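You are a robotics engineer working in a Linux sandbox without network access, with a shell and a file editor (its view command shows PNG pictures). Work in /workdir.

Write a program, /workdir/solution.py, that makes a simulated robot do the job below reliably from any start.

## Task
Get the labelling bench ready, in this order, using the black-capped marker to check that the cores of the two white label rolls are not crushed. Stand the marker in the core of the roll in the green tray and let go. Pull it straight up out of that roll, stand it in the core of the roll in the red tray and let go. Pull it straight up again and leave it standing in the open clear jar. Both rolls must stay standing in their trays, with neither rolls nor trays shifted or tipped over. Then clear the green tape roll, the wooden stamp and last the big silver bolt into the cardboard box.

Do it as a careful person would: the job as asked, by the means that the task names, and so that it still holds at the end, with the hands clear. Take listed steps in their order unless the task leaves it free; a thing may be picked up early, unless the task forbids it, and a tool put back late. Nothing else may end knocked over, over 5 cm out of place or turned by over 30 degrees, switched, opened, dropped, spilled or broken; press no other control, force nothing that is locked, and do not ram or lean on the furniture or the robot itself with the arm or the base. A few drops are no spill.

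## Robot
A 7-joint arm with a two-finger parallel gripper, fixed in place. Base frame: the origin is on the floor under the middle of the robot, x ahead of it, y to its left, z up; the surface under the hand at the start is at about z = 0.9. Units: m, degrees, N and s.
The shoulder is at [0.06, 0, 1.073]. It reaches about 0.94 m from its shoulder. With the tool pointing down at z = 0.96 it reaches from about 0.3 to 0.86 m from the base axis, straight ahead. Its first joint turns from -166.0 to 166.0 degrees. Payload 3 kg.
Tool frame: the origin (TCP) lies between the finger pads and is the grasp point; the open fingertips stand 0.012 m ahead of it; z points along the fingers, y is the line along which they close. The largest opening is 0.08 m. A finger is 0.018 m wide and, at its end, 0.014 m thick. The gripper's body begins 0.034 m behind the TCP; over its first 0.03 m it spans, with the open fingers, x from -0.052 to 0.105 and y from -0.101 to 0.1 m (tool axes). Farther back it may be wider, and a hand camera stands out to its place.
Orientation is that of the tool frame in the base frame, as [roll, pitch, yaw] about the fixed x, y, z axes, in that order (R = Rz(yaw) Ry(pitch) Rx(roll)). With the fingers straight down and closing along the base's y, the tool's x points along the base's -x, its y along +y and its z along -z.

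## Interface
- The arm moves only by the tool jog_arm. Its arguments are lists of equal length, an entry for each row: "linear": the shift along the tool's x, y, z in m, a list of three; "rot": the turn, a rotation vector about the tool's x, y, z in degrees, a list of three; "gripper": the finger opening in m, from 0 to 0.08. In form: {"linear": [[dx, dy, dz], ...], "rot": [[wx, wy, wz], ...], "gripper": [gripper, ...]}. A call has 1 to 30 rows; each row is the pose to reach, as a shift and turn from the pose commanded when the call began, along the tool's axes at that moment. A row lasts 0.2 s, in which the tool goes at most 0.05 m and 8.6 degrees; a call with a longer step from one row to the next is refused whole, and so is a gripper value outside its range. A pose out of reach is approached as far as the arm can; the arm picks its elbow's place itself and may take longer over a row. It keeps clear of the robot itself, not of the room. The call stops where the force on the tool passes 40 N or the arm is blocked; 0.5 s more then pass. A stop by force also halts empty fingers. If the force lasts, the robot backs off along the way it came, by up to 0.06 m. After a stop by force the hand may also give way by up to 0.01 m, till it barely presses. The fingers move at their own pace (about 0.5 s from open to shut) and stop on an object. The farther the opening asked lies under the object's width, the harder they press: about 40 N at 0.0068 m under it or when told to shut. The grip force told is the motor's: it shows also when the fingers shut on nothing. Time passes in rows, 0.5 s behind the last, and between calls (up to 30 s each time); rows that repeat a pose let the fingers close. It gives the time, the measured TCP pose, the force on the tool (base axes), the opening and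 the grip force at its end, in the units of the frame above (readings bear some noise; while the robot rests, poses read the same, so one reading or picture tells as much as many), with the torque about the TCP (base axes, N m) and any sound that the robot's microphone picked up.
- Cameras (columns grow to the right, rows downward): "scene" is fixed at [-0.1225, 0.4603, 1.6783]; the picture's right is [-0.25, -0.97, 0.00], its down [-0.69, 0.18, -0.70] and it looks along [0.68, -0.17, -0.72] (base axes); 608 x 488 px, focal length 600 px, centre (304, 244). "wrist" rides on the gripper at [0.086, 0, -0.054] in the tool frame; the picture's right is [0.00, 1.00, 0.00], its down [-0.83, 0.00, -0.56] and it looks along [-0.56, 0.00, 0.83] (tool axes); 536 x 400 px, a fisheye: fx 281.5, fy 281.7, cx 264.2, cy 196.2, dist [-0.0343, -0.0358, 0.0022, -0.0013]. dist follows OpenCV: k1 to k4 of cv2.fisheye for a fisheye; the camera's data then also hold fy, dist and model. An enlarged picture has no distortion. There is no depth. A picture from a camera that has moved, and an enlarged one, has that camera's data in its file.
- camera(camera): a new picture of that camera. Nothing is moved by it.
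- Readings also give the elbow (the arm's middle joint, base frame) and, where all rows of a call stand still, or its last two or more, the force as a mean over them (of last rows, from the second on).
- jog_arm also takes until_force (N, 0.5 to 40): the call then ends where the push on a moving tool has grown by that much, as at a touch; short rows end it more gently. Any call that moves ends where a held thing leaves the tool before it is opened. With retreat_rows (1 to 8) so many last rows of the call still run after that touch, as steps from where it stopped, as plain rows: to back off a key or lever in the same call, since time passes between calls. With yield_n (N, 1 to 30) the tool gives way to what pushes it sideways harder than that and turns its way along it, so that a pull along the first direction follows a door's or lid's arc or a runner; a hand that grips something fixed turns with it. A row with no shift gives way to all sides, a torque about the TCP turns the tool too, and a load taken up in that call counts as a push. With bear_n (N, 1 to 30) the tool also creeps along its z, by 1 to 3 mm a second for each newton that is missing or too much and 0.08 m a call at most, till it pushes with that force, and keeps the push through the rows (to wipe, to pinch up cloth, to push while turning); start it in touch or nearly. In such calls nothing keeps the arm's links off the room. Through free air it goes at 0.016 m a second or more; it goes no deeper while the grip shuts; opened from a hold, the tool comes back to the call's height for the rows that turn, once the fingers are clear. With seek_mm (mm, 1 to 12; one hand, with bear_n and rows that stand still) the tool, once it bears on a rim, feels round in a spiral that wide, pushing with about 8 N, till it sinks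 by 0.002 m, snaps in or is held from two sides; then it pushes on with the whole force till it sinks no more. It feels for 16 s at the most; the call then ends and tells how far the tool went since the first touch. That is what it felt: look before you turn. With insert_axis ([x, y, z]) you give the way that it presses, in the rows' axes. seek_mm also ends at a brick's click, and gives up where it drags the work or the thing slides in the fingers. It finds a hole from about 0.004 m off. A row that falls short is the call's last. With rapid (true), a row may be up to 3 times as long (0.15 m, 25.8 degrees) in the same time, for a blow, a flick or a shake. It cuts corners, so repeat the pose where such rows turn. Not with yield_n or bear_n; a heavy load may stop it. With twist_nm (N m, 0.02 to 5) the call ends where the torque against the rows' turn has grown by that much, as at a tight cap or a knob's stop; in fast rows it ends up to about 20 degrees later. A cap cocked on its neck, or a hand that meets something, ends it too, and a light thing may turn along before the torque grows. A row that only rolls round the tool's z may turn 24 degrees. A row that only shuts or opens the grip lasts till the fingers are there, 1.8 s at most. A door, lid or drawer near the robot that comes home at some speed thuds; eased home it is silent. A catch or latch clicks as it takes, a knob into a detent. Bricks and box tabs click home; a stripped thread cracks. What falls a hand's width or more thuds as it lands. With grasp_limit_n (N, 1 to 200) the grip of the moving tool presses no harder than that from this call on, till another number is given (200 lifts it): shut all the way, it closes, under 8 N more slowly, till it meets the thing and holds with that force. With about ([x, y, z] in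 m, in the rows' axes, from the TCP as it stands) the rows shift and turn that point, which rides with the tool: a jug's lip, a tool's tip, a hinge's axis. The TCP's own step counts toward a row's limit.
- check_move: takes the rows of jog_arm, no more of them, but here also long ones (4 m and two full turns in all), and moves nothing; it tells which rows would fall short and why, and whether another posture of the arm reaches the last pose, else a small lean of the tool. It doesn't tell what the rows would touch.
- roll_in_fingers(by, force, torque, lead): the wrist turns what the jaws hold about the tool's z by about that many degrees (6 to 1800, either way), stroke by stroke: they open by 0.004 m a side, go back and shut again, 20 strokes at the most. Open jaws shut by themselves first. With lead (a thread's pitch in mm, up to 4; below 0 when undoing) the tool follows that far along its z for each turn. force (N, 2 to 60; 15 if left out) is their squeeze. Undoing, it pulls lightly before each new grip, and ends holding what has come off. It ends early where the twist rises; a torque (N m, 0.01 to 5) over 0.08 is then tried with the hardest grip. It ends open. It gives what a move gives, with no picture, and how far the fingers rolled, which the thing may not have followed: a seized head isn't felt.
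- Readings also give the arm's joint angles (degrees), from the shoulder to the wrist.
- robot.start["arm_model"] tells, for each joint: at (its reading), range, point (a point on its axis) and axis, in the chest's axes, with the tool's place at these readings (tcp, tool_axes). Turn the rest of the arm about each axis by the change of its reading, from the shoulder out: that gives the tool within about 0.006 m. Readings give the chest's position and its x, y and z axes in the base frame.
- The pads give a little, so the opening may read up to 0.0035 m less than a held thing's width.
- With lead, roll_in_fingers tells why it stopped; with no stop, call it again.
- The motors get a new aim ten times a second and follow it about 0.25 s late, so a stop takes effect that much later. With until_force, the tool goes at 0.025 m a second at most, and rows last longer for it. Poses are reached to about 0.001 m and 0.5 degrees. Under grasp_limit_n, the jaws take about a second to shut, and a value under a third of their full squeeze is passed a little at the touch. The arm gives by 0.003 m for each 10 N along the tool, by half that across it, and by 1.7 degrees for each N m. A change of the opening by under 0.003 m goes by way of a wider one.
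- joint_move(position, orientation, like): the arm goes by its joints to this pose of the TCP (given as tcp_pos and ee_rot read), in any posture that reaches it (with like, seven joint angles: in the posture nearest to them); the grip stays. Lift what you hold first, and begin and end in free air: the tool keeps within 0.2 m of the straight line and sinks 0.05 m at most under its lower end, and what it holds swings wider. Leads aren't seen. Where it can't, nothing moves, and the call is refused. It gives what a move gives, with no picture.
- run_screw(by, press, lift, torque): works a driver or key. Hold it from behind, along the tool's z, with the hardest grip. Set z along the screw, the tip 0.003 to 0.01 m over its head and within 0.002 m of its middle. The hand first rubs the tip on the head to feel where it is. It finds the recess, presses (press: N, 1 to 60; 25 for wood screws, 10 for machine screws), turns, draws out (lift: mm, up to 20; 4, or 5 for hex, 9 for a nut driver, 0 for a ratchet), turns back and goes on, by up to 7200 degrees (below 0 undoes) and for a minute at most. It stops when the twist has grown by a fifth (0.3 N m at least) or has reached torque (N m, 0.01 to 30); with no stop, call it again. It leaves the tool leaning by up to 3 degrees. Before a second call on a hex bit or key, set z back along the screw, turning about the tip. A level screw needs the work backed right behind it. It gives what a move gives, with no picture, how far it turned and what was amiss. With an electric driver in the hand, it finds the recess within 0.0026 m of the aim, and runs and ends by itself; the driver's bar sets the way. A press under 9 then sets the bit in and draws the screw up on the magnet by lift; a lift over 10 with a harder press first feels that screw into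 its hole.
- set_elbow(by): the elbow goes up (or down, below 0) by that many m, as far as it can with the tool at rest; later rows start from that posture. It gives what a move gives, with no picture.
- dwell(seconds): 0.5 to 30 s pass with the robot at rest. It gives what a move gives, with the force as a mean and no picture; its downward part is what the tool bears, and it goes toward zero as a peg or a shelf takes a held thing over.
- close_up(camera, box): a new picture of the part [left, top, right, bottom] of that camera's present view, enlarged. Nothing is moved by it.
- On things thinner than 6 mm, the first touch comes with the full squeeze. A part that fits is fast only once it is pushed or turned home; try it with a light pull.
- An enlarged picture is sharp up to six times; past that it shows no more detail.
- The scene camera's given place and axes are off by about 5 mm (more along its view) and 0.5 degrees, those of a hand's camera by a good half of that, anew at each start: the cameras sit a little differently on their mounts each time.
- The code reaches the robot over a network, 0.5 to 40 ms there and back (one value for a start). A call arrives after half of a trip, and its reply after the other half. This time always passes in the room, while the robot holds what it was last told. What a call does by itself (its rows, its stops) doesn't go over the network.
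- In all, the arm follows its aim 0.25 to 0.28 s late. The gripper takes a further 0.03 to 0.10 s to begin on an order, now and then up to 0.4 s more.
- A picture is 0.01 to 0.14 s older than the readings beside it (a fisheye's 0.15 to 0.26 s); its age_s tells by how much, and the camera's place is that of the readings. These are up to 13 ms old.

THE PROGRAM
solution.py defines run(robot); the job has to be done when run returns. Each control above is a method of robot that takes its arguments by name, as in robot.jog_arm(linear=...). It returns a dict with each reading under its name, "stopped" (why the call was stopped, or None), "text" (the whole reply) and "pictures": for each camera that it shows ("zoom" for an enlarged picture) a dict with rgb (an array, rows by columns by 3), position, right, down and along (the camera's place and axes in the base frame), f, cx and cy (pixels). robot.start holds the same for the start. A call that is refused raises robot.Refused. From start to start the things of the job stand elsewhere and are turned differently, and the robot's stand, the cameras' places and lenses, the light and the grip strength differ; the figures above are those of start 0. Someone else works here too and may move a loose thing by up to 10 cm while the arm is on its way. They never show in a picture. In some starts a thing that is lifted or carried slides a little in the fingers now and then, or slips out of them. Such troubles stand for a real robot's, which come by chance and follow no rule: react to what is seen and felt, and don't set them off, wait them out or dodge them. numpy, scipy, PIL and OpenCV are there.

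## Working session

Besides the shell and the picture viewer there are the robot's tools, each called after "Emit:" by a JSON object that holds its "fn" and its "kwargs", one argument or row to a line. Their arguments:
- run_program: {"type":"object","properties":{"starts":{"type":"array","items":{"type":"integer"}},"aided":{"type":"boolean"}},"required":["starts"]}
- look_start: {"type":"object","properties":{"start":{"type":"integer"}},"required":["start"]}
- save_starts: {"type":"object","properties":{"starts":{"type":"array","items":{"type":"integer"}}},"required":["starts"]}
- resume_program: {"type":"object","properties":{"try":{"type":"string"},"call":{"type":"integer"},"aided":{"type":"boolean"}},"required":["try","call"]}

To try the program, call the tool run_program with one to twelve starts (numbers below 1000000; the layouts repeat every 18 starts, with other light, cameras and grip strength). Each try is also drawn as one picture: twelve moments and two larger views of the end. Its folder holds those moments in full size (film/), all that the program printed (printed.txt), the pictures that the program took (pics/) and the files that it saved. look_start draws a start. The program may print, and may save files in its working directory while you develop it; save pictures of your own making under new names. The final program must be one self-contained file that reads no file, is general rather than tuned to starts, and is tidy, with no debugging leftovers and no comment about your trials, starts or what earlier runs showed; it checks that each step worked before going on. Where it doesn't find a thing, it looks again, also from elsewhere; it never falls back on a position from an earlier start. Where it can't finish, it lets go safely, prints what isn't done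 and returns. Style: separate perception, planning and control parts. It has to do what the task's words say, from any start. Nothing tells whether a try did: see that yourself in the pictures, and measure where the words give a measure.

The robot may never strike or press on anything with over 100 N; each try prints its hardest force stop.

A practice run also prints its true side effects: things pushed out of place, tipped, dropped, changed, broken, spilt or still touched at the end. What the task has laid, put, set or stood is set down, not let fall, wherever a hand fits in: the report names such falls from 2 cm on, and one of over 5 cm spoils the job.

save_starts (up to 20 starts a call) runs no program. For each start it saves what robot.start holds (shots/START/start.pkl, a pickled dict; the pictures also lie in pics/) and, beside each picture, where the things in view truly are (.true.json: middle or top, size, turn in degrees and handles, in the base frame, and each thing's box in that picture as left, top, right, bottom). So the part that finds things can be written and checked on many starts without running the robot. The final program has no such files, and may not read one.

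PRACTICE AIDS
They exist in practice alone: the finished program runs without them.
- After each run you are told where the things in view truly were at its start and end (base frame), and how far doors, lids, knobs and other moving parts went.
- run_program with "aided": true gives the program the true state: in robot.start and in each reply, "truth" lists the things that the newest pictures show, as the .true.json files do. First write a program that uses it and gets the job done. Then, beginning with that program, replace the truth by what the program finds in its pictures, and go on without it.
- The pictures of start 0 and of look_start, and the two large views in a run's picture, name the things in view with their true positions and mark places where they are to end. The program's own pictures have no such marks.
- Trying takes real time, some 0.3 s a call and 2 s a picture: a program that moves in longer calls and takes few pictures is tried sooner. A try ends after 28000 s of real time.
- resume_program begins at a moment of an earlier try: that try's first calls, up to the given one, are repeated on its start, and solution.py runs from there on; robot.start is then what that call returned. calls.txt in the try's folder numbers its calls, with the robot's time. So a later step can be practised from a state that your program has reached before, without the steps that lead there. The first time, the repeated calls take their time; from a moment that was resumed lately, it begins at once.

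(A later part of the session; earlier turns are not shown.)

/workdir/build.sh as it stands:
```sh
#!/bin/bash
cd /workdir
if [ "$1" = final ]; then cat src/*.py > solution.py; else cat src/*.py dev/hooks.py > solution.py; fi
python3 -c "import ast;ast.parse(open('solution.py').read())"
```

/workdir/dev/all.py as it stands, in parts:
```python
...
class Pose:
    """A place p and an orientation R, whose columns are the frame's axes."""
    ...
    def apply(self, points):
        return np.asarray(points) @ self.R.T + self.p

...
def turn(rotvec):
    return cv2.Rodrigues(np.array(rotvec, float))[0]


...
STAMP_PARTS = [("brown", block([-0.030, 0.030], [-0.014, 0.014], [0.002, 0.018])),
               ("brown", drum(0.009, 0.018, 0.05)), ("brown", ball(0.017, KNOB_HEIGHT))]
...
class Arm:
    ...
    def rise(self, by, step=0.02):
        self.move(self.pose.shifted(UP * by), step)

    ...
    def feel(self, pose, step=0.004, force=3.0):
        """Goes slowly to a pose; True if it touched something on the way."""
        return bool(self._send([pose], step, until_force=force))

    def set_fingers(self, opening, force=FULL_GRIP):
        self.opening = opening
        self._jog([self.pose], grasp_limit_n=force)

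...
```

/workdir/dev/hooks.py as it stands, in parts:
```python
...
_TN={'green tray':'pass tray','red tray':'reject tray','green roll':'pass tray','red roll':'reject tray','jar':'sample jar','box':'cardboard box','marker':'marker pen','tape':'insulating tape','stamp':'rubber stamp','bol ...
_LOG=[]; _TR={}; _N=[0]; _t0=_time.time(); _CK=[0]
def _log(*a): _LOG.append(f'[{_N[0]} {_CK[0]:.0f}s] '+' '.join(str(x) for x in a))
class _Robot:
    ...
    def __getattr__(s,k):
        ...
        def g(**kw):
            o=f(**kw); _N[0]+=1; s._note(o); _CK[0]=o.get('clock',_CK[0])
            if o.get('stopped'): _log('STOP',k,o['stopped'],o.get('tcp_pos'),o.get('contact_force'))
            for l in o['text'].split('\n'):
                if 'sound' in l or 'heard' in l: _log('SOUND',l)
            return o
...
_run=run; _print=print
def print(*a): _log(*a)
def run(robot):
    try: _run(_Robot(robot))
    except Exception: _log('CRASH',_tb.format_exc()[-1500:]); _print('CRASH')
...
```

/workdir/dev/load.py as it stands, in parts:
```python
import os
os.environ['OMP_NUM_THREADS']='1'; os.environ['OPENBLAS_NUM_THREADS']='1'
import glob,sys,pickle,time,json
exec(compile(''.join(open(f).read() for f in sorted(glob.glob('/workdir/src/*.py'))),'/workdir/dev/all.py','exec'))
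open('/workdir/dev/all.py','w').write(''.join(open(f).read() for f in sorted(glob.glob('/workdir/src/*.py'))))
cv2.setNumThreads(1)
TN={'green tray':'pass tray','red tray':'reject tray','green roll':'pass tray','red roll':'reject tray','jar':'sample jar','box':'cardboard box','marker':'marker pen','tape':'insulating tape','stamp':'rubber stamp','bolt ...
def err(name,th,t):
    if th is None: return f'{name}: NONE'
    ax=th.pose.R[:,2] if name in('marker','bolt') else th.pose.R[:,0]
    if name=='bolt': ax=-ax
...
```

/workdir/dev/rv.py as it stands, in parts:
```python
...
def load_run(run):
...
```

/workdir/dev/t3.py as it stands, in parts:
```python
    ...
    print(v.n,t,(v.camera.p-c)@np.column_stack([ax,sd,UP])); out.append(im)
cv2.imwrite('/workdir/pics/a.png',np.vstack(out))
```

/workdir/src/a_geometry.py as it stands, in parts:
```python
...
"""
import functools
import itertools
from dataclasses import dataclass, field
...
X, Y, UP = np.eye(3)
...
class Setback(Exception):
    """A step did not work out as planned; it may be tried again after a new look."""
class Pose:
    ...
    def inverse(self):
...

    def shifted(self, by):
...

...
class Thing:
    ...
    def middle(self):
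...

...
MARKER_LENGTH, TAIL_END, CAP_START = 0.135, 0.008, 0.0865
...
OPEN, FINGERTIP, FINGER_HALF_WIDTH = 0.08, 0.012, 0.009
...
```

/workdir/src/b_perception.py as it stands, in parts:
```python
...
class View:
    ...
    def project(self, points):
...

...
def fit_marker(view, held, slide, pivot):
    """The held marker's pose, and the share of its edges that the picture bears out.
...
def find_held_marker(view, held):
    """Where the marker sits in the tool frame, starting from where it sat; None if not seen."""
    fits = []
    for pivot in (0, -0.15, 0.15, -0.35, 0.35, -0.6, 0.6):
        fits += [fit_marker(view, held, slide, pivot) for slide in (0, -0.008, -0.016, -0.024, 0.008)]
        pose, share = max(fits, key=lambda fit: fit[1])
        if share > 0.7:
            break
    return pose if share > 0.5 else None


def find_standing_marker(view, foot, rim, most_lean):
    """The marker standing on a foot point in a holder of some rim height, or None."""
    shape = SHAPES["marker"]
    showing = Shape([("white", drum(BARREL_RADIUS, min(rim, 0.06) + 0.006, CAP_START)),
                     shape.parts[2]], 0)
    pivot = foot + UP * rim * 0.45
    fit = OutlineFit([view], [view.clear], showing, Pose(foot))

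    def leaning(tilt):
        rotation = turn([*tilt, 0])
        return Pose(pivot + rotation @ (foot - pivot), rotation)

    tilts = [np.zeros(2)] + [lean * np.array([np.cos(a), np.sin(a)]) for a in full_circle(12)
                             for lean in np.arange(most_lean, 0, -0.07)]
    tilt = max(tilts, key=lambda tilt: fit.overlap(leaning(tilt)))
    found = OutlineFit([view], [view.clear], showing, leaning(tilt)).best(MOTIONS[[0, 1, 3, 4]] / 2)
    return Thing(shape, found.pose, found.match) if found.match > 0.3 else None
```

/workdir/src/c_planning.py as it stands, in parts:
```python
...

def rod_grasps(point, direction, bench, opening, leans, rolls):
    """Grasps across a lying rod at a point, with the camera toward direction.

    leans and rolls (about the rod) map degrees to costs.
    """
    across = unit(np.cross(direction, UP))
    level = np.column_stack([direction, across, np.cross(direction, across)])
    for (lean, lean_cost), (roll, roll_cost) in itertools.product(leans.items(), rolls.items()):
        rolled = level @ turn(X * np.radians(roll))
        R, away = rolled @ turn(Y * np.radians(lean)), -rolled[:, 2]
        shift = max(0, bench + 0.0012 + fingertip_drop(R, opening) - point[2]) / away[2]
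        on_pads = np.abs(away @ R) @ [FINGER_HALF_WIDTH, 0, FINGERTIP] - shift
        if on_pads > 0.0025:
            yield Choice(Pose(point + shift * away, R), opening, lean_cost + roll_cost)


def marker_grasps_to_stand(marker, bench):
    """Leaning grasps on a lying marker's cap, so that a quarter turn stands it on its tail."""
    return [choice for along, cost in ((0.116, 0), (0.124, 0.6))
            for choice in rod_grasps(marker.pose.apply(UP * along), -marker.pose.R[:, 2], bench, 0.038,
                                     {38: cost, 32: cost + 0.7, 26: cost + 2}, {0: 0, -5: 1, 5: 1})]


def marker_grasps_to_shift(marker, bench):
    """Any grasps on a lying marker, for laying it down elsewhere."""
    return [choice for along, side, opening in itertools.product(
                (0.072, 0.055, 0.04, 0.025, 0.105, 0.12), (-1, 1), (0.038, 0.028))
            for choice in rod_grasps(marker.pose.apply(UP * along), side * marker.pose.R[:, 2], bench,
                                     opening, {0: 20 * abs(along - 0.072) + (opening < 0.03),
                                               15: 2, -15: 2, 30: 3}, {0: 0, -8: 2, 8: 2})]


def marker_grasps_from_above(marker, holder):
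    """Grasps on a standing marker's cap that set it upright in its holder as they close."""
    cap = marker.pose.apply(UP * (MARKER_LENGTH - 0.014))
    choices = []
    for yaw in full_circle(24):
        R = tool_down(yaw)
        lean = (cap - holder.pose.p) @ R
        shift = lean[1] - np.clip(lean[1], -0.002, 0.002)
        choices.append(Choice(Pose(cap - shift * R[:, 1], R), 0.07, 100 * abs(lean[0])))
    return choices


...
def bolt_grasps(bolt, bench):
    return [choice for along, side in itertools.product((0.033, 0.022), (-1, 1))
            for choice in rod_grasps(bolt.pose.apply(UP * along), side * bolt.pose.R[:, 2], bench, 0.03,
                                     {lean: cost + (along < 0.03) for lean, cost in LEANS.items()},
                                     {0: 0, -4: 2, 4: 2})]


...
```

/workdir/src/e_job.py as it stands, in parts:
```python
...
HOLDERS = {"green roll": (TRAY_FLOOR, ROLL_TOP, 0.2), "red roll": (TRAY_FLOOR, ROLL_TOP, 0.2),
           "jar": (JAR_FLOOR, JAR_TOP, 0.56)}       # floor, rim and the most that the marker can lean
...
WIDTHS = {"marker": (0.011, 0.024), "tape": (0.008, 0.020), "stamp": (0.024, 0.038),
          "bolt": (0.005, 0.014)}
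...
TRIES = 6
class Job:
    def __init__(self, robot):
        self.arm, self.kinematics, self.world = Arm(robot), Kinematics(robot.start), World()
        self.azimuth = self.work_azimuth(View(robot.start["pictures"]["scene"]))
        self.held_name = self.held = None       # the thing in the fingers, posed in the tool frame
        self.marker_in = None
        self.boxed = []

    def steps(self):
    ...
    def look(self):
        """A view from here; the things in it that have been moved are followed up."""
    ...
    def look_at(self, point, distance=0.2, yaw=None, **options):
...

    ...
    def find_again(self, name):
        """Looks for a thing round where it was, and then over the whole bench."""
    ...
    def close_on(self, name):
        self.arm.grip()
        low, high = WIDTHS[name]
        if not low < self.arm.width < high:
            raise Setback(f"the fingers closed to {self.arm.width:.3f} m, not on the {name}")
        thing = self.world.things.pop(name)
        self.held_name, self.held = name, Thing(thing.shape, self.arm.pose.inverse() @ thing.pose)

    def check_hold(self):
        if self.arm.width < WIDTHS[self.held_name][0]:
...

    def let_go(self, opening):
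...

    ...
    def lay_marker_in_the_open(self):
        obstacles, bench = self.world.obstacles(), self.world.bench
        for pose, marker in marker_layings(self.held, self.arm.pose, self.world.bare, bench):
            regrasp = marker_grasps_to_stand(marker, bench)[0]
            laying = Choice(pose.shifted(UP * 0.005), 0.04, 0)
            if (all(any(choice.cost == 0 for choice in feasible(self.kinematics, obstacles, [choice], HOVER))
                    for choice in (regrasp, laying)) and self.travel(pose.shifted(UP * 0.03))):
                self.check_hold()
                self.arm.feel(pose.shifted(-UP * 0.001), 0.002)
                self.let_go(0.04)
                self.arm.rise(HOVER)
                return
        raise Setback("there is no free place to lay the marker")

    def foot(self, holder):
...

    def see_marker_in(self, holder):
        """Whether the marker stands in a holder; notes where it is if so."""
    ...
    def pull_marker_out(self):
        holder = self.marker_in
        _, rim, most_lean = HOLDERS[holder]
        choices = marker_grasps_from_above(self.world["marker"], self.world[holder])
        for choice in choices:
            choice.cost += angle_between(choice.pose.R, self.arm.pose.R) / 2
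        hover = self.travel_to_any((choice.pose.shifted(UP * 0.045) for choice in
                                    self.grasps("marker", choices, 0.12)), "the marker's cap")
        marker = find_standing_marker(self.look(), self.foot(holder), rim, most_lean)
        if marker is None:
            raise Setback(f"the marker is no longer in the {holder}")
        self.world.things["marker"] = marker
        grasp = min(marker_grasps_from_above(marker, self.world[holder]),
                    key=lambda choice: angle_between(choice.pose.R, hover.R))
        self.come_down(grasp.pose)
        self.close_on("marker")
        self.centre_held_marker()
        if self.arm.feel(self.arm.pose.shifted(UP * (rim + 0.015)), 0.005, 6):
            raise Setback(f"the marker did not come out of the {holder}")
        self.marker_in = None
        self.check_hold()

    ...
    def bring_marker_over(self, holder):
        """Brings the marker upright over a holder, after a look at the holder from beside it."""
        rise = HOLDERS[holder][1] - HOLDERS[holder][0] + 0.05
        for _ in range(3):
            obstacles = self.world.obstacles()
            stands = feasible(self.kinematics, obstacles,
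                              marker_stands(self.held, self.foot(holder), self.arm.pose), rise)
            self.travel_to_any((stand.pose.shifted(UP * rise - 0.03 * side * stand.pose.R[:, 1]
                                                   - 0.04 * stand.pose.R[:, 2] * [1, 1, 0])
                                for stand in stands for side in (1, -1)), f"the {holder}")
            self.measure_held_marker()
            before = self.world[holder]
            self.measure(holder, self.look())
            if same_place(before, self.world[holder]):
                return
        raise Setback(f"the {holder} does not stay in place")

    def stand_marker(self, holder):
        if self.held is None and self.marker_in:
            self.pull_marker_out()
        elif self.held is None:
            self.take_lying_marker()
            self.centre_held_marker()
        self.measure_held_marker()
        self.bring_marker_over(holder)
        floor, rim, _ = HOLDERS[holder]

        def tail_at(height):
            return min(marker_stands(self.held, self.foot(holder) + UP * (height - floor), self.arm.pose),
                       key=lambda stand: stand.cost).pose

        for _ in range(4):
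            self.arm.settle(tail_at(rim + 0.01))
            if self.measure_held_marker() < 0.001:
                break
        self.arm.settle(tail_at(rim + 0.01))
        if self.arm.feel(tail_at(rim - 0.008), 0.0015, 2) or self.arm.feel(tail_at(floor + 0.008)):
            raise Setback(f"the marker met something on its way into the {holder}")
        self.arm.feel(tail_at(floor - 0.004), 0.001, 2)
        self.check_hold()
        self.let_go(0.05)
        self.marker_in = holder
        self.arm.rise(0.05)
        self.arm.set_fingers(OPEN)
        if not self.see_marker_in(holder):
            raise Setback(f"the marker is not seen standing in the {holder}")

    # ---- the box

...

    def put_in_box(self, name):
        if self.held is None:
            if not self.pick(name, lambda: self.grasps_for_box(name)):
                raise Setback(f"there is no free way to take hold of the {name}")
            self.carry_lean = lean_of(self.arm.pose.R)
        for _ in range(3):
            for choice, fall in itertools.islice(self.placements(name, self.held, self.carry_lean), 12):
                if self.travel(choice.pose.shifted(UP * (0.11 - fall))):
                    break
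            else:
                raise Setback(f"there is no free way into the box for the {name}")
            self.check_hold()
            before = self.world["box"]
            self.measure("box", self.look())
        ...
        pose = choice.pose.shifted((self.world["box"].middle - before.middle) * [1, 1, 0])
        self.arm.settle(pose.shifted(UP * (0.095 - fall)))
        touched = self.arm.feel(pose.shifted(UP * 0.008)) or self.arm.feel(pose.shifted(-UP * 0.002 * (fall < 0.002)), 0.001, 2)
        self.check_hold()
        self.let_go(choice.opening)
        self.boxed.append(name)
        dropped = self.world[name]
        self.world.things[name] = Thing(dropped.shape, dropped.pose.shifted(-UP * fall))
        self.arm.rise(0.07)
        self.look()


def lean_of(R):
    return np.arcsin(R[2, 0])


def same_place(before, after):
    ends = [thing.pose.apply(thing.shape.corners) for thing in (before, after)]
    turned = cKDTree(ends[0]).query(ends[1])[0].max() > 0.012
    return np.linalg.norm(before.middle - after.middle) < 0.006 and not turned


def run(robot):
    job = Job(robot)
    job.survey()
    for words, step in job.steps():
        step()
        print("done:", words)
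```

```bash
cd /workdir && python3 - <<'E'
p='src/b_perception.py'; s=open(p).read()
a=s.index('    fits = []\n    for pivot in (0, -0.15'); b=s.index('def find_standing_marker')
s=s[:a]+'''    best, best_share = None, 0.5
    for pivot in (0, -0.15, 0.15, -0.35, 0.35, -0.6, 0.6):
        for slide in (0, -0.008, -0.016, -0.024, 0.008):
            pose, share = fit_marker(view, held, slide, pivot)
            if share > 0.85:
                return pose
            if share > best_share:
                best, best_share = pose, share
        if best_share > 0.7:
            break
    return best


'''+s[b:]
open(p,'w').write(s)

p='src/c_planning.py'; s=open(p).read()
s=s.replace("def rod_grasps(point, direction, bench, opening, leans, rolls):","def rod_grasps(point, direction, floor, opening, leans, rolls):")
s=s.replace("    leans and rolls (about the rod) map degrees to costs.","    leans and rolls (about the rod) map degrees to costs; the fingers stay above floor.")
s=s.replace("shift = max(0, bench + 0.0012 + fingertip_drop","shift = max(0, floor + fingertip_drop")
s=s.replace("-marker.pose.R[:, 2], bench, 0.038,","-marker.pose.R[:, 2], bench + 0.002, 0.038,")
s=s.replace("side * marker.pose.R[:, 2], bench,","side * marker.pose.R[:, 2], bench + 0.002,")
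s=s.replace("side * bolt.pose.R[:, 2], bench, 0.03,","side * bolt.pose.R[:, 2], bench + 0.001, 0.03,")
s=s.replace("(MARKER_LENGTH - 0.014))","(MARKER_LENGTH - 0.022))")
s=s.replace("((0.116, 0), (0.124, 0.6))","((0.112, 0), (0.122, 0.6))")
open(p,'w').write(s)

p='src/e_job.py'; s=open(p).read()
s=s.replace("""        self.marker_in = None
        self.boxed = []
""","""        self.carry_lean = 0.0                   # how the tool leaned as it took that thing
        self.lost = None                        # the name of a thing that has slipped out
        self.marker_in = None
        self.boxed = []
""")
s=s.replace("""        self.held_name, self.held = name, Thing(thing.shape, self.arm.pose.inverse() @ thing.pose)
""","""        self.held_name, self.held = name, Thing(thing.shape, self.arm.pose.inverse() @ thing.pose)
        self.carry_lean = lean_of(self.arm.pose.R)
""")
s=s.replace("            self.carry_lean = lean_of(self.arm.pose.R)\n        for _ in range(3):","        for _ in range(3):")
s=s.replace("""                self.arm.feel(pose.shifted(-UP * 0.001), 0.002)
""","""                self.arm.feel(pose.shifted(UP * 0.001), 0.002)
""")
s=s.replace("""        if self.arm.feel(tail_at(rim - 0.008), 0.0015, 2) or self.arm.feel(tail_at(floor + 0.008)):
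            raise Setback(f"the marker met something on its way into the {holder}")
        self.arm.feel(tail_at(floor - 0.004), 0.001, 2)
        self.check_hold()
""","""        if self.arm.feel(tail_at(rim - 0.01), 0.0015, 2) or self.arm.feel(tail_at(floor + 0.025)):
            raise Setback(f"the marker met something on its way into the {holder}")
        self.arm.feel(tail_at(floor - 0.008), 0.002, 2)
        self.check_hold()
""")
s=s.replace("""    def stand_marker(self, holder):
        if self.held is None and self.marker_in:""","""    def locate_marker(self):
        \"\"\"Finds the marker again, in one of its holders or else on the bench.\"\"\"
        last, self.marker_in = self.world.things.get("marker"), None
        for holder in HOLDERS:
            if last and np.linalg.norm((last.middle - self.foot(holder))[:2]) < 0.08:
                if self.see_marker_in(holder):
                    return
        self.find_again("marker")

    def stand_marker(self, holder):
        if self.lost:
            self.locate_marker()
            self.lost = None
        if self.marker_in == holder:
            return
        if self.held is None and self.marker_in:""")
s=s.replace("""        if not self.see_marker_in(holder):
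            raise Setback(f"the marker is not seen standing in the {holder}")
""","""        if not self.see_marker_in(holder):
            self.lost = "marker"
            raise Setback(f"the marker is not seen standing in the {holder}")
""")
s=s.replace("""        if marker is None:
            raise Setback(f"the marker is no longer in the {holder}")""","""        if marker is None:
            self.lost = "marker"
            raise Setback(f"the marker is no longer in the {holder}")""")
s=s.replace("""    def put_in_box(self, name):
""","""    def put_in_box(self, name):
        if self.lost:
            self.find_again(name)
            self.lost = None
""")
s=s.replace("""        self.arm.rise(0.07)
        self.look()
""","""        self.arm.rise(0.07)
        self.arm.set_fingers(OPEN)
        self.look_at(self.world["box"].middle, 0.2)

    # ---- setbacks

    def back_off(self):
        \"\"\"Takes stock after a setback and brings the hand up into free air.\"\"\"
        if self.held and self.arm.width < WIDTHS[self.held_name][0]:
            self.lost = self.held_name
            self.let_go(self.arm.width + 0.004)
            fallen = self.world[self.lost]
            self.world.things[self.lost] = Thing(fallen.shape, fallen.pose.shifted(
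                UP * (self.world.bench - fallen.middle[2])))
        elif not self.held and self.arm.opening == 0:
            self.arm.set_fingers(min(OPEN, self.arm.width + 0.012))
        below = self.world.bench + 0.2 - self.arm.pose.p[2]
        if below > 0:
            self.arm.feel(self.arm.pose.shifted(UP * min(below, 0.1)), 0.005, 10)

    def attempt(self, step):
        \"\"\"Does a step, trying again after each setback; False if it could not be done.\"\"\"
        for _ in range(TRIES):
            try:
                step()
                return True
            except Setback as setback:
                print("setback:", setback)
                with contextlib.suppress(Setback):
                    self.back_off()
        return False
""")
a=s.index('def run(robot):')
s=s[:a]+'''def run(robot):
    job = Job(robot)
    steps = [("find the things on the bench", job.survey)] + job.steps()
    while steps and job.attempt(steps[0][1]):
        print("done:", steps.pop(0)[0])
    for words, _ in steps:
        print("NOT done:", words)
'''
open(p,'w').write(s)
p='src/a_geometry.py'; s=open(p).read()
s=s.replace("import functools\n","import contextlib\nimport functools\n")
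open(p,'w').write(s)
p='dev/hooks.py'; s=open(p).read()
s=s.replace("def print(*a): _log(*a)","def print(*a):\n    if a[0]!='setback:': _log(*a)\n    if a[0]=='NOT done:': _print(*a)")
s=s.replace("_log('STOP',k,o['stopped'],","_log('STOP',k,o['stopped'][:75],")
s=s.replace("_LOG=[];","np.set_printoptions(suppress=True); _LOG=[];")
open(p,'w').write(s)
E
./build.sh
```

```text
(no output)
```

Emit:
{"fn": "run_program", "kwargs": {
  "starts": [0,3],
  "aided": true
}}

```text
start 0: the program ran to its end; ended at 832 s after 306 calls; force stops 0; side effects: none; picture: runs/008_start0/film.png
truly, at the start (base frame, m): marker pen middle [0.41, 0.31, 0.909], turned -132.0 degrees; pass tray middle [0.552, 0.438, 0.914], turned -135.0 degrees; table stand middle [-0.605, -1.644, 0.37], turned -135.0 degrees; reject tray middle [0.453, 0.537, 0.914], turned -135.0 degrees; sample jar middle [0.366, 0.574, 0.941], turned -135.0 degrees; insulating tape middle [0.575, 0.291, 0.909], turned -128.0 degrees; cardboard box middle [0.633, 0.149, 0.944], turned 57.0 degrees; rubber stamp middle [0.793, 0.226, 0.939], turned -44.0 degrees; bolt middle [0.674, 0.414, 0.909], turned -155.0 degrees; label roll middle [0.552, 0.438, 0.933], turned -135.0 degrees; label roll middle [0.453, 0.537, 0.933], turned -135.0 degrees
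truly, at the end (base frame, m): marker pen middle [0.368, 0.576, 0.971], turned 158.0 degrees; pass tray middle [0.552, 0.438, 0.914], turned -135.0 degrees; table stand middle [-0.605, -1.644, 0.37], turned -135.0 degrees; reject tray middle [0.453, 0.537, 0.914], turned -135.0 degrees; sample jar middle [0.367, 0.574, 0.941], turned -135.0 degrees; insulating tape middle [0.646, 0.166, 0.913], turned -95.0 degrees; cardboard box middle [0.633, 0.149, 0.944], turned 57.0 degrees; rubber stamp middle [0.616, 0.126, 0.943], turned -43.0 degrees; bolt middle [0.652, 0.151, 0.931], turned 8.0 degrees; label roll middle [0.552, 0.438, 0.933], turned -135.0 degrees; label roll middle [0.453, 0.537, 0.933], turned -135.0 degrees; cable tie middle [0.741, 0.03, 0.902], turned -45.0 degrees; cable tie middle [0.756, 0.045, 0.902], turned -42.0 degrees; cable tie middle [0.771, 0.06, 0.902], turned -39.0 degrees; right workbench drawer middle [0.589, 0.335, 0.778], slid to 0.0 (shut 0.0, open 0.415)
truly, parts that move: print button slides from 0 (shut) to 2 (open) mm: -0 at the start, -0 to -0 on the way, -0 at the end; top middle fixings cabinet drawer slides from 0 (shut) to 125 (open) mm: 0 at the start, 0 to 0 on the way, 0 at the end; top left fixings cabinet drawer slides from 0 (shut) to 125 (open) mm: 0 at the start, 0 to 0 on the way, 0 at the end; printer lid turns from 0 (shut) to 105 (open) degrees: -0 at the start, -0 to -0 on the way, -0 at the end; right workbench drawer slides from 0 (shut) to 415 (open) mm: 0 at the start, 0 to 0 on the way, 0 at the end; middle left fixings cabinet drawer slides from 0 (shut) to 125 (open) mm: 0 at the start, 0 to 0 on the way, 0 at the end; middle middle fixings cabinet drawer slides from 0 (shut) to 125 (open) mm: 0 at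 the start, 0 to 0 on the way, 0 at the end; middle right fixings cabinet drawer slides from 0 (shut) to 125 (open) mm: 0 at the start, 0 to 0 on the way, 0 at the end

start 3: the program ran to its end; ended at 682 s after 333 calls; force stops 0; side effects: none; picture: runs/008_start3/film.png
truly, at the start (base frame, m): marker pen middle [0.429, 0.192, 0.909], turned 132.0 degrees; pass tray middle [0.516, 0.403, 0.914], turned -135.0 degrees; table stand middle [-0.64, -1.679, 0.37], turned -135.0 degrees; reject tray middle [0.417, 0.502, 0.914], turned -135.0 degrees; sample jar middle [0.308, 0.332, 0.941], turned 95.0 degrees; insulating tape middle [0.661, 0.128, 0.909], turned -164.0 degrees; cardboard box middle [0.844, 0.225, 0.944], turned -145.0 degrees; rubber stamp middle [0.694, 0.532, 0.939], turned -166.0 degrees; bolt middle [0.561, 0.227, 0.909], turned 32.0 degrees; label roll middle [0.516, 0.403, 0.933], turned -135.0 degrees; label roll middle [0.417, 0.502, 0.933], turned -135.0 degrees
truly, at the end (base frame, m): marker pen middle [0.31, 0.331, 0.971], turned 98.0 degrees; pass tray middle [0.516, 0.403, 0.914], turned -135.0 degrees; table stand middle [-0.64, -1.679, 0.37], turned -135.0 degrees; reject tray middle [0.417, 0.502, 0.914], turned -135.0 degrees; sample jar middle [0.308, 0.332, 0.941], turned 95.0 degrees; insulating tape middle [0.833, 0.211, 0.913], turned -15.0 degrees; cardboard box middle [0.844, 0.225, 0.944], turned -145.0 degrees; rubber stamp middle [0.803, 0.386, 0.922], turned 2.0 degrees; bolt middle [0.561, 0.227, 0.909], turned 32.0 degrees; label roll middle [0.516, 0.403, 0.933], turned -135.0 degrees; label roll middle [0.417, 0.502, 0.933], turned -135.0 degrees; cable tie middle [0.706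, -0.006, 0.902], turned -45.0 degrees; cable tie middle [0.721, 0.009, 0.902], turned -42.0 degrees
truly, parts that move: print button slides from 0 (shut) to 2 (open) mm: -0 at the start, -0 to -0 on the way, -0 at the end; printer lid turns from 0 (shut) to 105 (open) degrees: -0 at the start, -0 to -0 on the way, -0 at the end; top middle fixings cabinet drawer slides from 0 (shut) to 125 (open) mm: 0 at the start, 0 to 0 on the way, 0 at the end; top left fixings cabinet drawer slides from 0 (shut) to 125 (open) mm: 0 at the start, 0 to 0 on the way, 0 at the end; top right fixings cabinet drawer slides from 0 (shut) to 125 (open) mm: 0 at the start, 0 to 0 on the way, 0 at the end; middle middle fixings cabinet drawer slides from 0 (shut) to 125 (open) mm: 0 at the start, 0 to 0 on the way, 0 at the end; middle left fixings cabinet drawer slides from 0 (shut) to 125 (open) mm: 0 at the start, 0 to 0 on the way, 0 at the end; bottom left fixings cabinet drawer slides from 0 (shut) to 125 (open) mm: 0 at the start, 0 to 0 on the way, -0 at the end
NOT done: put the stamp in the box
NOT done: put the bolt in the box
```

```bash
cd /workdir && cat runs/008_start0/log.txt | grep -v 'held moved 0\|held moved 1\.' | cut -c1-170 | tail -n +12; echo; cat runs/008_start3/log.txt | grep -v 'held moved 0\|held moved 1\.'| cut -c1-170 | tail -n +2
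```

```text
[88 198s] STOP jog_arm stopped in row 14: the force on the tool changed by as much as was asked; t [0.5605, 0.4364, 1.017] [-0.1, -0.3, 0.2]
[88 198s] let go marker p[0.5605 0.4364 1.017 ] yaw-27 lean-50 q[  36   44  -11   66   46  105 -129] w0.019 [-0.1, -0.3, 0.2] low z 0.9048
[95 211s] see in green roll True marker:0.3,-0.1,1.6 m0.70 lean 1.5 90
[95 211s] done: stand the marker in the green roll
[106 227s] holding marker p[0.5514 0.4361 1.0179] yaw-135 lean0 q[ 70  25 -34  97  15  63 -12] w0.0172
[114 236s] measure red roll:-0.9,0.2,18.1 m0.93
[123 250s] STOP jog_arm stopped in row 15: the force on the tool changed by as much as was asked; t [0.4521, 0.5357, 1.0182] [0.1, 0.2, 0.5]
[123 250s] let go marker p[0.4521 0.5357 1.0182] yaw-135 lean0 q[ 80  26 -31  95  15  64   0] w0.0172 [0.1, 0.2, 0.5] low z 0.9059
[129 256s] see in red roll True marker:-0.4,-1.1,1.6 m0.70 lean 0.4 90
[129 256s] done: stand the marker in the red roll
[139 271s] holding marker p[0.4524 0.5369 1.0182] yaw-120 lean0 q[ 78  26 -28  94  13  64 -14] w0.0169
[142 276s] held moved 2.1 [  0.6   0.2 112.3] [ 0.005 -0.001 -1.   ] marker:-1.1,-1.6,1.8 m0.91 90
[147 280s] measure jar:0.3,-0.2,1.6 m0.77
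[156 295s] STOP jog_arm stopped in row 14: the force on the tool changed by as much as was asked; t [0.3677, 0.5755, 1.0178] [0.5, 0.3, 0.7]
[156 295s] let go marker p[0.3677 0.5755 1.0178] yaw-120 lean1 q[ 83  23 -25  98  11  62  -5] w0.0169 [0.5, 0.3, 0.7] low z 0.9057
[162 300s] see in jar True marker:-1.1,-1.0,0.6 m0.77 lean 1.2 90
[162 300s] done: stand the marker in the jar
[166 307s] measure tape:0.4,-0.1,1.6 m0.73
[169 337s] measure tape:-0.1,-0.5,1.6 m0.71
[178 348s] holding tape p[0.5526 0.2839 0.9204] yaw105 lean10 q[ 70  20 -43 123  34  45  79] w0.0152
[182 355s] measure box:0.2,-0.0,1.1 m0.94
[182 355s] place tape 0.029535575057154522 10.141584718146555
[187 364s] let go tape p[0.6276 0.1501 0.9581] yaw135 lean0 q[ 61  21 -48 117  20  51  46] w0.0149 [0.2, -0.3, -0.5] low z 0.9338
[188 364s] TRUTH moved insulating tape [0.644, 0.166, 0.947] [0.646, 0.166, 0.913] -95.0 0
[193 370s] done: put the tape in the box
[197 376s] measure stamp:-0.3,0.2,1.8 m0.85
[200 391s] measure stamp:-0.1,-0.2,1.8 m0.85
[209 403s] holding stamp p[0.7911 0.2255 0.9651] yaw-120 lean-10 q[ 31  44 -22  74  26  59 -56] w0.0303
[213 409s] measure box:-0.1,0.9,1.1 m0.92
[213 409s] place stamp 0.0004630897961566474 0.17862721083246377
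[216 418s] STOP jog_arm stopped in row 7: the force on the tool changed by as much as was asked; th [0.6147, 0.1245, 0.9691] [-0.2, 0.0, 0.6]
[216 418s] let go stamp p[0.6147 0.1245 0.9691] yaw-120 lean-10 q[ 38   9 -27 126  18  40 -62] w0.0298 [-0.2, 0.0, 0.6] low z 0.907
[222 423s] done: put the stamp in the box
[226 429s] measure bolt:3.4,1.0,-0.5 m0.72
[230 469s] measure bolt:-7.9,-5.5,-0.5 m0.63
[233 501s] measure bolt:-3.6,-3.2,-0.5 m0.75
[239 510s] holding bolt p[0.6734 0.4124 0.9169] yaw25 lean14 q[  31   37    4   92   -7   38 -166] w0.008
[240 511s] SETBACK the bolt has slipped out of the fingers
[240 511s] let go bolt p[0.6739 0.4119 0.9558] yaw25 lean14 q[  30   34    4   91   -7   42 -166] w0.0 [-0.3, -0.2, -1.5] low z 0.94
[242 516s] FIND AGAIN bolt
[253 542s] measure bolt:2.2,2.3,0.5 m0.73
[257 581s] measure bolt:-5.0,-1.1,0.5 m0.61
[261 621s] measure bolt:5.0,4.1,0.5 m0.78
[265 661s] measure bolt:-9.5,-3.6,0.5 m0.67
[268 694s] measure bolt:-2.0,0.4,0.5 m0.74
[268 694s] SETBACK the bolt does not stay in place
[274 710s] measure bolt:2.0,2.3,0.5 m0.72
[278 749s] measure bolt:-3.6,-0.8,0.5 m0.63
[282 789s] measure bolt:-0.4,1.5,0.5 m0.80
[289 800s] holding bolt p[0.6723 0.4063 0.9162] yaw-154 lean-14 q[ 48  37 -16  94  12  37   1] w0.0083
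[294 817s] measure box:0.7,-0.8,1.1 m0.82
[294 817s] place bolt 0.03337676870657312 15.49823214402636
[300 826s] let go bolt p[0.6426 0.1548 0.9584] yaw15 lean-0 q[  14   17    2  114   -1   50 -179] w0.0083 [-0.6, 0.1, -0.9] low z 0.9379
[301 826s] TRUTH moved bolt [0.647, 0.157, 0.952] [0.652, 0.151, 0.931] 8.0 60
[306 832s] done: put the bolt in the box
real 1135s cpu 700s

[24 78s] done: find the things on the bench
[28 98s] measure marker:0.2,-1.3,1.2 m0.87
[31 106s] measure marker:-1.3,-0.3,1.2 m0.85
[40 117s] holding marker p[0.3986 0.2245 0.9183] yaw-48 lean32 q[ 31  -6  12 152 -46  45 -53] w0.0191
[43 119s] held moved 2.6 [91.2  0.2 68. ] [-0.836  0.004 -0.549] marker:-0.3,-1.0,1.0 m0.92 0
[48 127s] FIND AGAIN green roll
[55 144s] measure green roll:0.3,-0.2,18.6 m0.75
[68 161s] STOP jog_arm stopped in row 15: the force on the tool changed by as much as was asked; t [0.5178, 0.3958, 1.0168] [-0.4, -0.1, 0.6]
[68 161s] let go marker p[0.5178 0.3958 1.0168] yaw-87 lean-57 q[  26    8    6  126   80   48 -121] w0.0191 [-0.4, -0.1, 0.6] low z 0.9049
[74 171s] see in green roll True marker:-0.5,0.6,2.1 m0.71 lean 0.5 90
[74 171s] done: stand the marker in the green roll
[85 186s] holding marker p[0.5173 0.4023 1.0185] yaw-135 lean-0 q[ 34  13   7 110  -2  57  -2] w0.0182
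[93 195s] measure red roll:0.6,-0.4,18.6 m0.87
[106 212s] STOP jog_arm stopped in row 14: the force on the tool changed by as much as was asked; t [0.4185, 0.5022, 1.0186] [0.2, 0.6, 0.6]
[106 212s] let go marker p[0.4185 0.5022 1.0186] yaw-135 lean1 q[ 42  15  14 107  -4  59  13] w0.0179 [0.2, 0.6, 0.6] low z 0.9065
[112 217s] see in red roll True marker:-0.5,0.8,2.1 m0.75 lean 0.3 90
[112 217s] done: stand the marker in the red roll
[120 230s] holding marker p[0.4183 0.5006 1.0181] yaw-120 lean-0 q[ 40  15  15 108  -4  58  -3] w0.0193
[128 240s] measure jar:0.3,-0.4,2.1 m0.78
[140 257s] STOP jog_arm stopped in row 14: the force on the tool changed by as much as was asked; t [0.3095, 0.3314, 1.0181] [0.4, 0.7, 0.8]
[140 257s] let go marker p[0.3095 0.3314 1.0181] yaw-120 lean0 q[ 37 -20  15 147   7  53 -12] w0.0193 [0.4, 0.7, 0.8] low z 0.9062
[146 262s] see in jar True marker:-1.0,0.0,1.1 m0.73 lean 0.8 90
[146 262s] done: stand the marker in the jar
[150 271s] measure tape:1.5,0.3,2.1 m0.77
[154 304s] measure tape:0.3,0.6,2.1 m0.76
[159 312s] holding tape p[0.6611 0.1058 0.9195] yaw0 lean0 q[  -3   22   14  114   -7   45 -165] w0.0142
[164 329s] measure box:-0.2,-0.4,1.6 m0.92
[164 329s] place tape 0.03591235503026595 12.445272420348983
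[167 336s] let go tape p[0.8377 0.2337 0.9677] yaw150 lean-19 q[ 31  51 -19  63   0  55  50] w0.0141 [-0.3, 0.9, 0.3] low z 0.9404
[168 336s] TRUTH moved insulating tape [0.829, 0.213, 0.958] [0.833, 0.211, 0.913] -15.0 0
[173 343s] done: put the tape in the box
[177 350s] measure stamp:-1.7,-1.3,2.3 m0.87
[180 360s] measure stamp:-1.6,-1.1,2.3 m0.86
[185 368s] holding stamp p[0.6909 0.5307 0.9662] yaw-150 lean-19 q[42 49 -2 66 -2 47 12] w0.0303
[187 375s] STOP jog_arm stopped in row 17: the held thing left the tool; the commanded pose is now  [0.7365, 0.3001, 1.0629] [1.2, -2.6, 0.5]
[187 375s] SETBACK a move fell short (stopped in row 17: the held thing left the tool; the commanded pose is now the measured one)
[187 375s] let go stamp p[0.7365 0.3001 1.0629] yaw-131 lean-7 q[ 22  32   2  75   2  66 -26] w0.0 [1.2, -2.6, 0.5] low z 0.9946
[189 378s] FIND AGAIN stamp
[223 447s] SETBACK the stamp was not found
[223 447s] FIND AGAIN stamp
[251 507s] SETBACK the stamp was not found
[251 507s] FIND AGAIN stamp
[279 566s] SETBACK the stamp was not found
[279 566s] FIND AGAIN stamp
[307 627s] SETBACK the stamp was not found
[307 627s] FIND AGAIN stamp
[333 682s] SETBACK the stamp was not found
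[333 682s] NOT done: put the stamp in the box
[333 682s] NOT done: put the bolt in the box
real 545s cpu 145s
```

```bash
cd /workdir && cat > dev/crop.py <<'E'
from rv import *
# crop.py out cols  run:n:truthname[:half] ...
out=[];cache={}
for a in sys.argv[3:]:
    f=a.split(':'); run='/workdir/runs/'+f[0]
    if run not in cache: cache[run]=load_run(run)
    v=min(cache[run][1],key=lambda v:abs(v.n-int(f[1]))); t=v.truth[TN[f[2]]]; h=int(f[3]) if len(f)>3 else 60
    c=v.project(np.array(t['centre']))
    im=cv2.resize(cv2.getRectSubPix(v.rgb[...,::-1].copy(),(2*h,2*h),tuple(map(float,c))),(360,360),interpolation=cv2.INTER_CUBIC)
    cv2.putText(im,f'{f[0]} {v.n}',(2,12),0,0.45,(0,255,255)); out.append(im)
n=int(sys.argv[2]); out+=[out[0]*0]*(-len(out)%n)
cv2.imwrite('/workdir/'+sys.argv[1],np.vstack([np.hstack(out[i:i+n]) for i in range(0,len(out),n)]))
E
cd dev; python3 crop.py pics/a.png 4 008_start0:226:bolt 008_start0:230:bolt 008_start0:265:bolt 008_start0:282:bolt 008_start0:193:box:130 008_start0:222:box:130 008_start0:294:box:130 008_start0:306:box:130 008_start3:177:stamp 008_start3:180:stamp 008_start3:193:stamp 008_start3:196:stamp; python3 -c "
from rv import *
d,V=load_run('../runs/008_start3'); print(V[-1].truth['rubber stamp'],V[0].truth['rubber stamp'],V[0].truth['bolt'])"
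```

```text
{'name': 'rubber stamp', 'centre': [0.803, 0.386, 0.922], 'size': [0.062, 0.032, 0.078], 'yaw': 2.0, 'tilt': 108, 'foot_top_z': [0.881, 0.964], 'handles': [[0.824, 0.387, 0.916]]} {'name': 'rubber stamp', 'centre': [0.694, 0.532, 0.939], 'size': [0.062, 0.032, 0.078], 'yaw': -166.0, 'tilt': 0, 'foot_top_z': [0.9, 0.978], 'handles': [[0.694, 0.532, 0.961]]} {'name': 'bolt', 'centre': [0.561, 0.227, 0.909], 'size': [0.058, 0.02, 0.017], 'yaw': 32.0, 'tilt': 0, 'foot_top_z': [0.9, 0.917]}
```

View /workdir/pics/a.png

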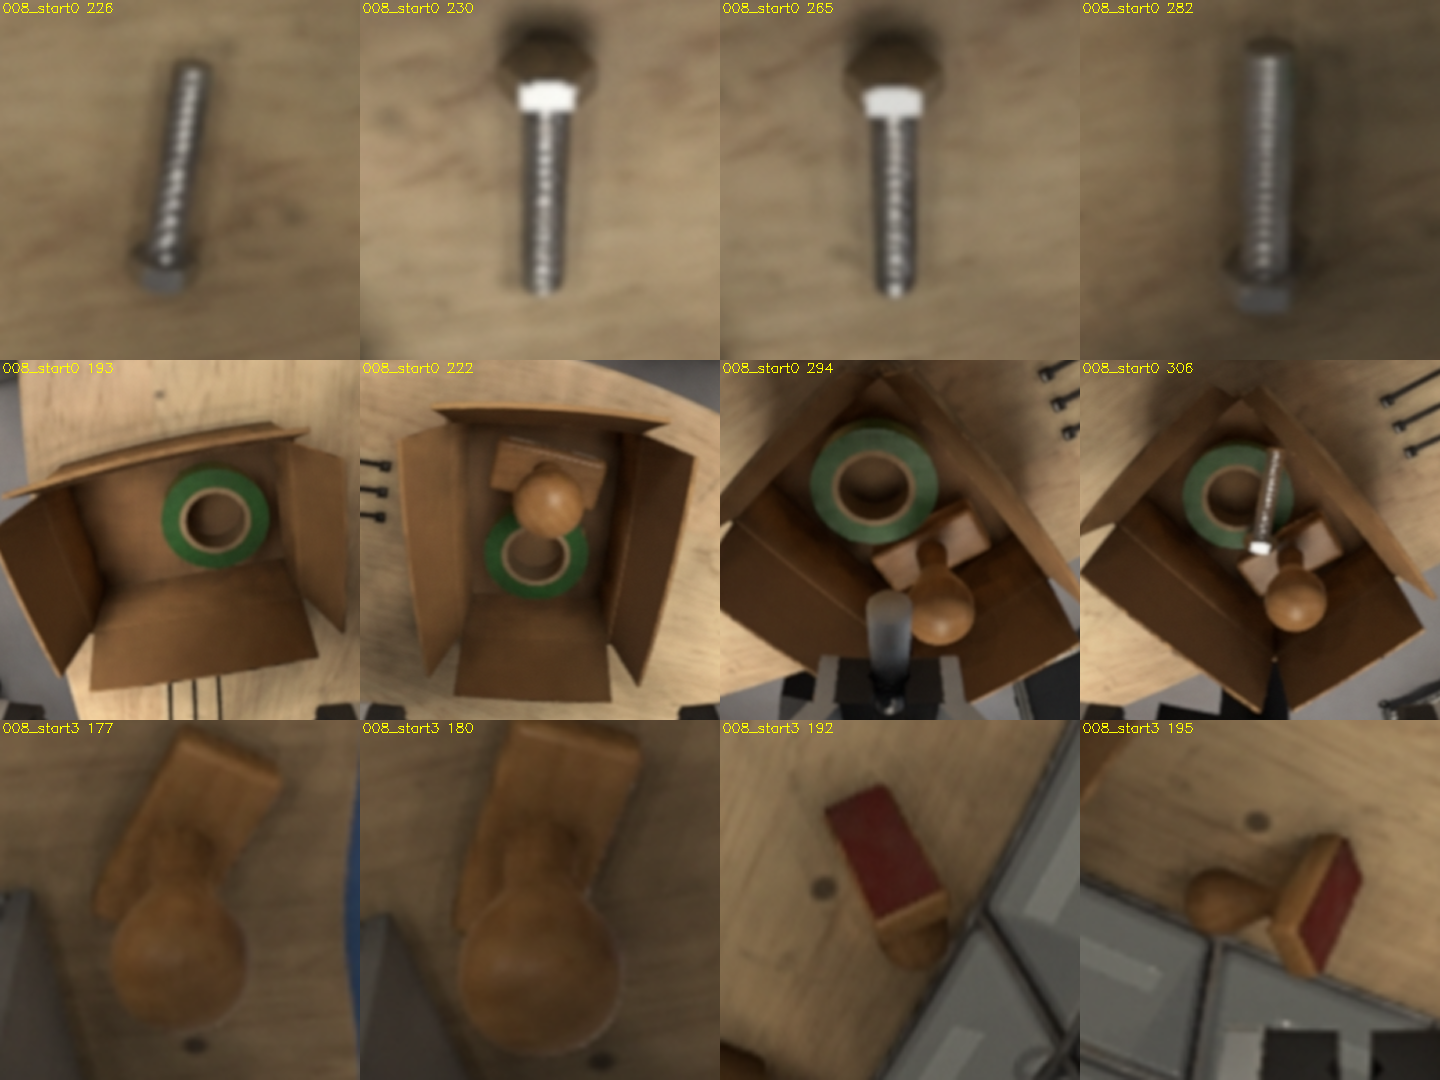

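```bash
cd /workdir/dev && grep -h survey ../runs/008_start3/log.txt | cut -c1-420; python3 - <<'E'
from rv import *
out=[]
for run,n in (('008_start0',222),('008_start0',294),('008_start0',306),('008_start3',173)):
    d,V=load_run('../runs/'+run); v=min(V,key=lambda v:abs(v.n-n)); c=v.project(np.array(v.truth['cardboard box']['centre']))
    logs=np.log(cv2.GaussianBlur(v.rgb.astype(np.float32),(0,0),0.7)+6)
    r=logs[...,0]-logs[...,1]; y=logs[...,1]-logs[...,2]; l=logs.mean(2)
    ims=[(r-0.2)*700,(y-0.2)*500,(y-r+0.1)*700]
    out.append(np.vstack([cv2.getRectSubPix(np.clip(i,0,255).astype(np.uint8),(240,240),tuple(map(float,c))) for i in ims]))
a=cv2.cvtColor(np.hstack(out),cv2.COLOR_GRAY2BGR)
d,V=load_run('../runs/008_start3')
ims=[]
for v in V:
    if v.n in (195,24,21,18) or v.n>200 and len(ims)<6:
        t=v.truth['rubber stamp']; c=np.array(t['centre']); px=v.project(c)
        if not(30<px[0]<500 and 30<px[1]<330) or v.n<100: continue
        T=Pose(c,turn(UP*np.radians(2))@turn(Y*np.radians(108)))
        im=cv2.resize(cv2.getRectSubPix(v.rgb[...,::-1].copy(),(80,80),tuple(map(float,px))),(240,240),interpolation=cv2.INTER_CUBIC)
        for col,cs in STAMP_PARTS:
            h=cv2.convexHull(((v.project(T.apply(cs-UP*0.039))-px)*3+120).astype(np.int32)); cv2.polylines(im,[h],True,(0,255,0))
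        ims.append(im)
ims=(ims+[ims[0]*0]*6)[:6]
cv2.imwrite('../pics/a.png',np.hstack([a,np.vstack(ims[:3]),np.vstack(ims[3:])]))
E
```

```text
[24 78s] survey [ 0.3  0.  -6.2] [ 0.13 -0.1  -0.14] 0.9016 green tray:1.2,1.0,1.6 m0.85 | red tray:-1.3,2.9,1.6 m0.85 | green roll:0.6,-0.5,18.6 m0.66 | red roll:0.6,-0.4,18.6 m0.76 | jar:0.2,-0.5,2.1 m0.67 | box:0.3,-0.4,1.6 m0.91 | marker:-0.6,-1.5,1.2 m0.74 | tape:1.7,-0.4,2.1 m0.75 | stamp:-0.4,-0.3,2.3 m0.88 | bolt:-426.3,389.8,0.6 m0.39
```

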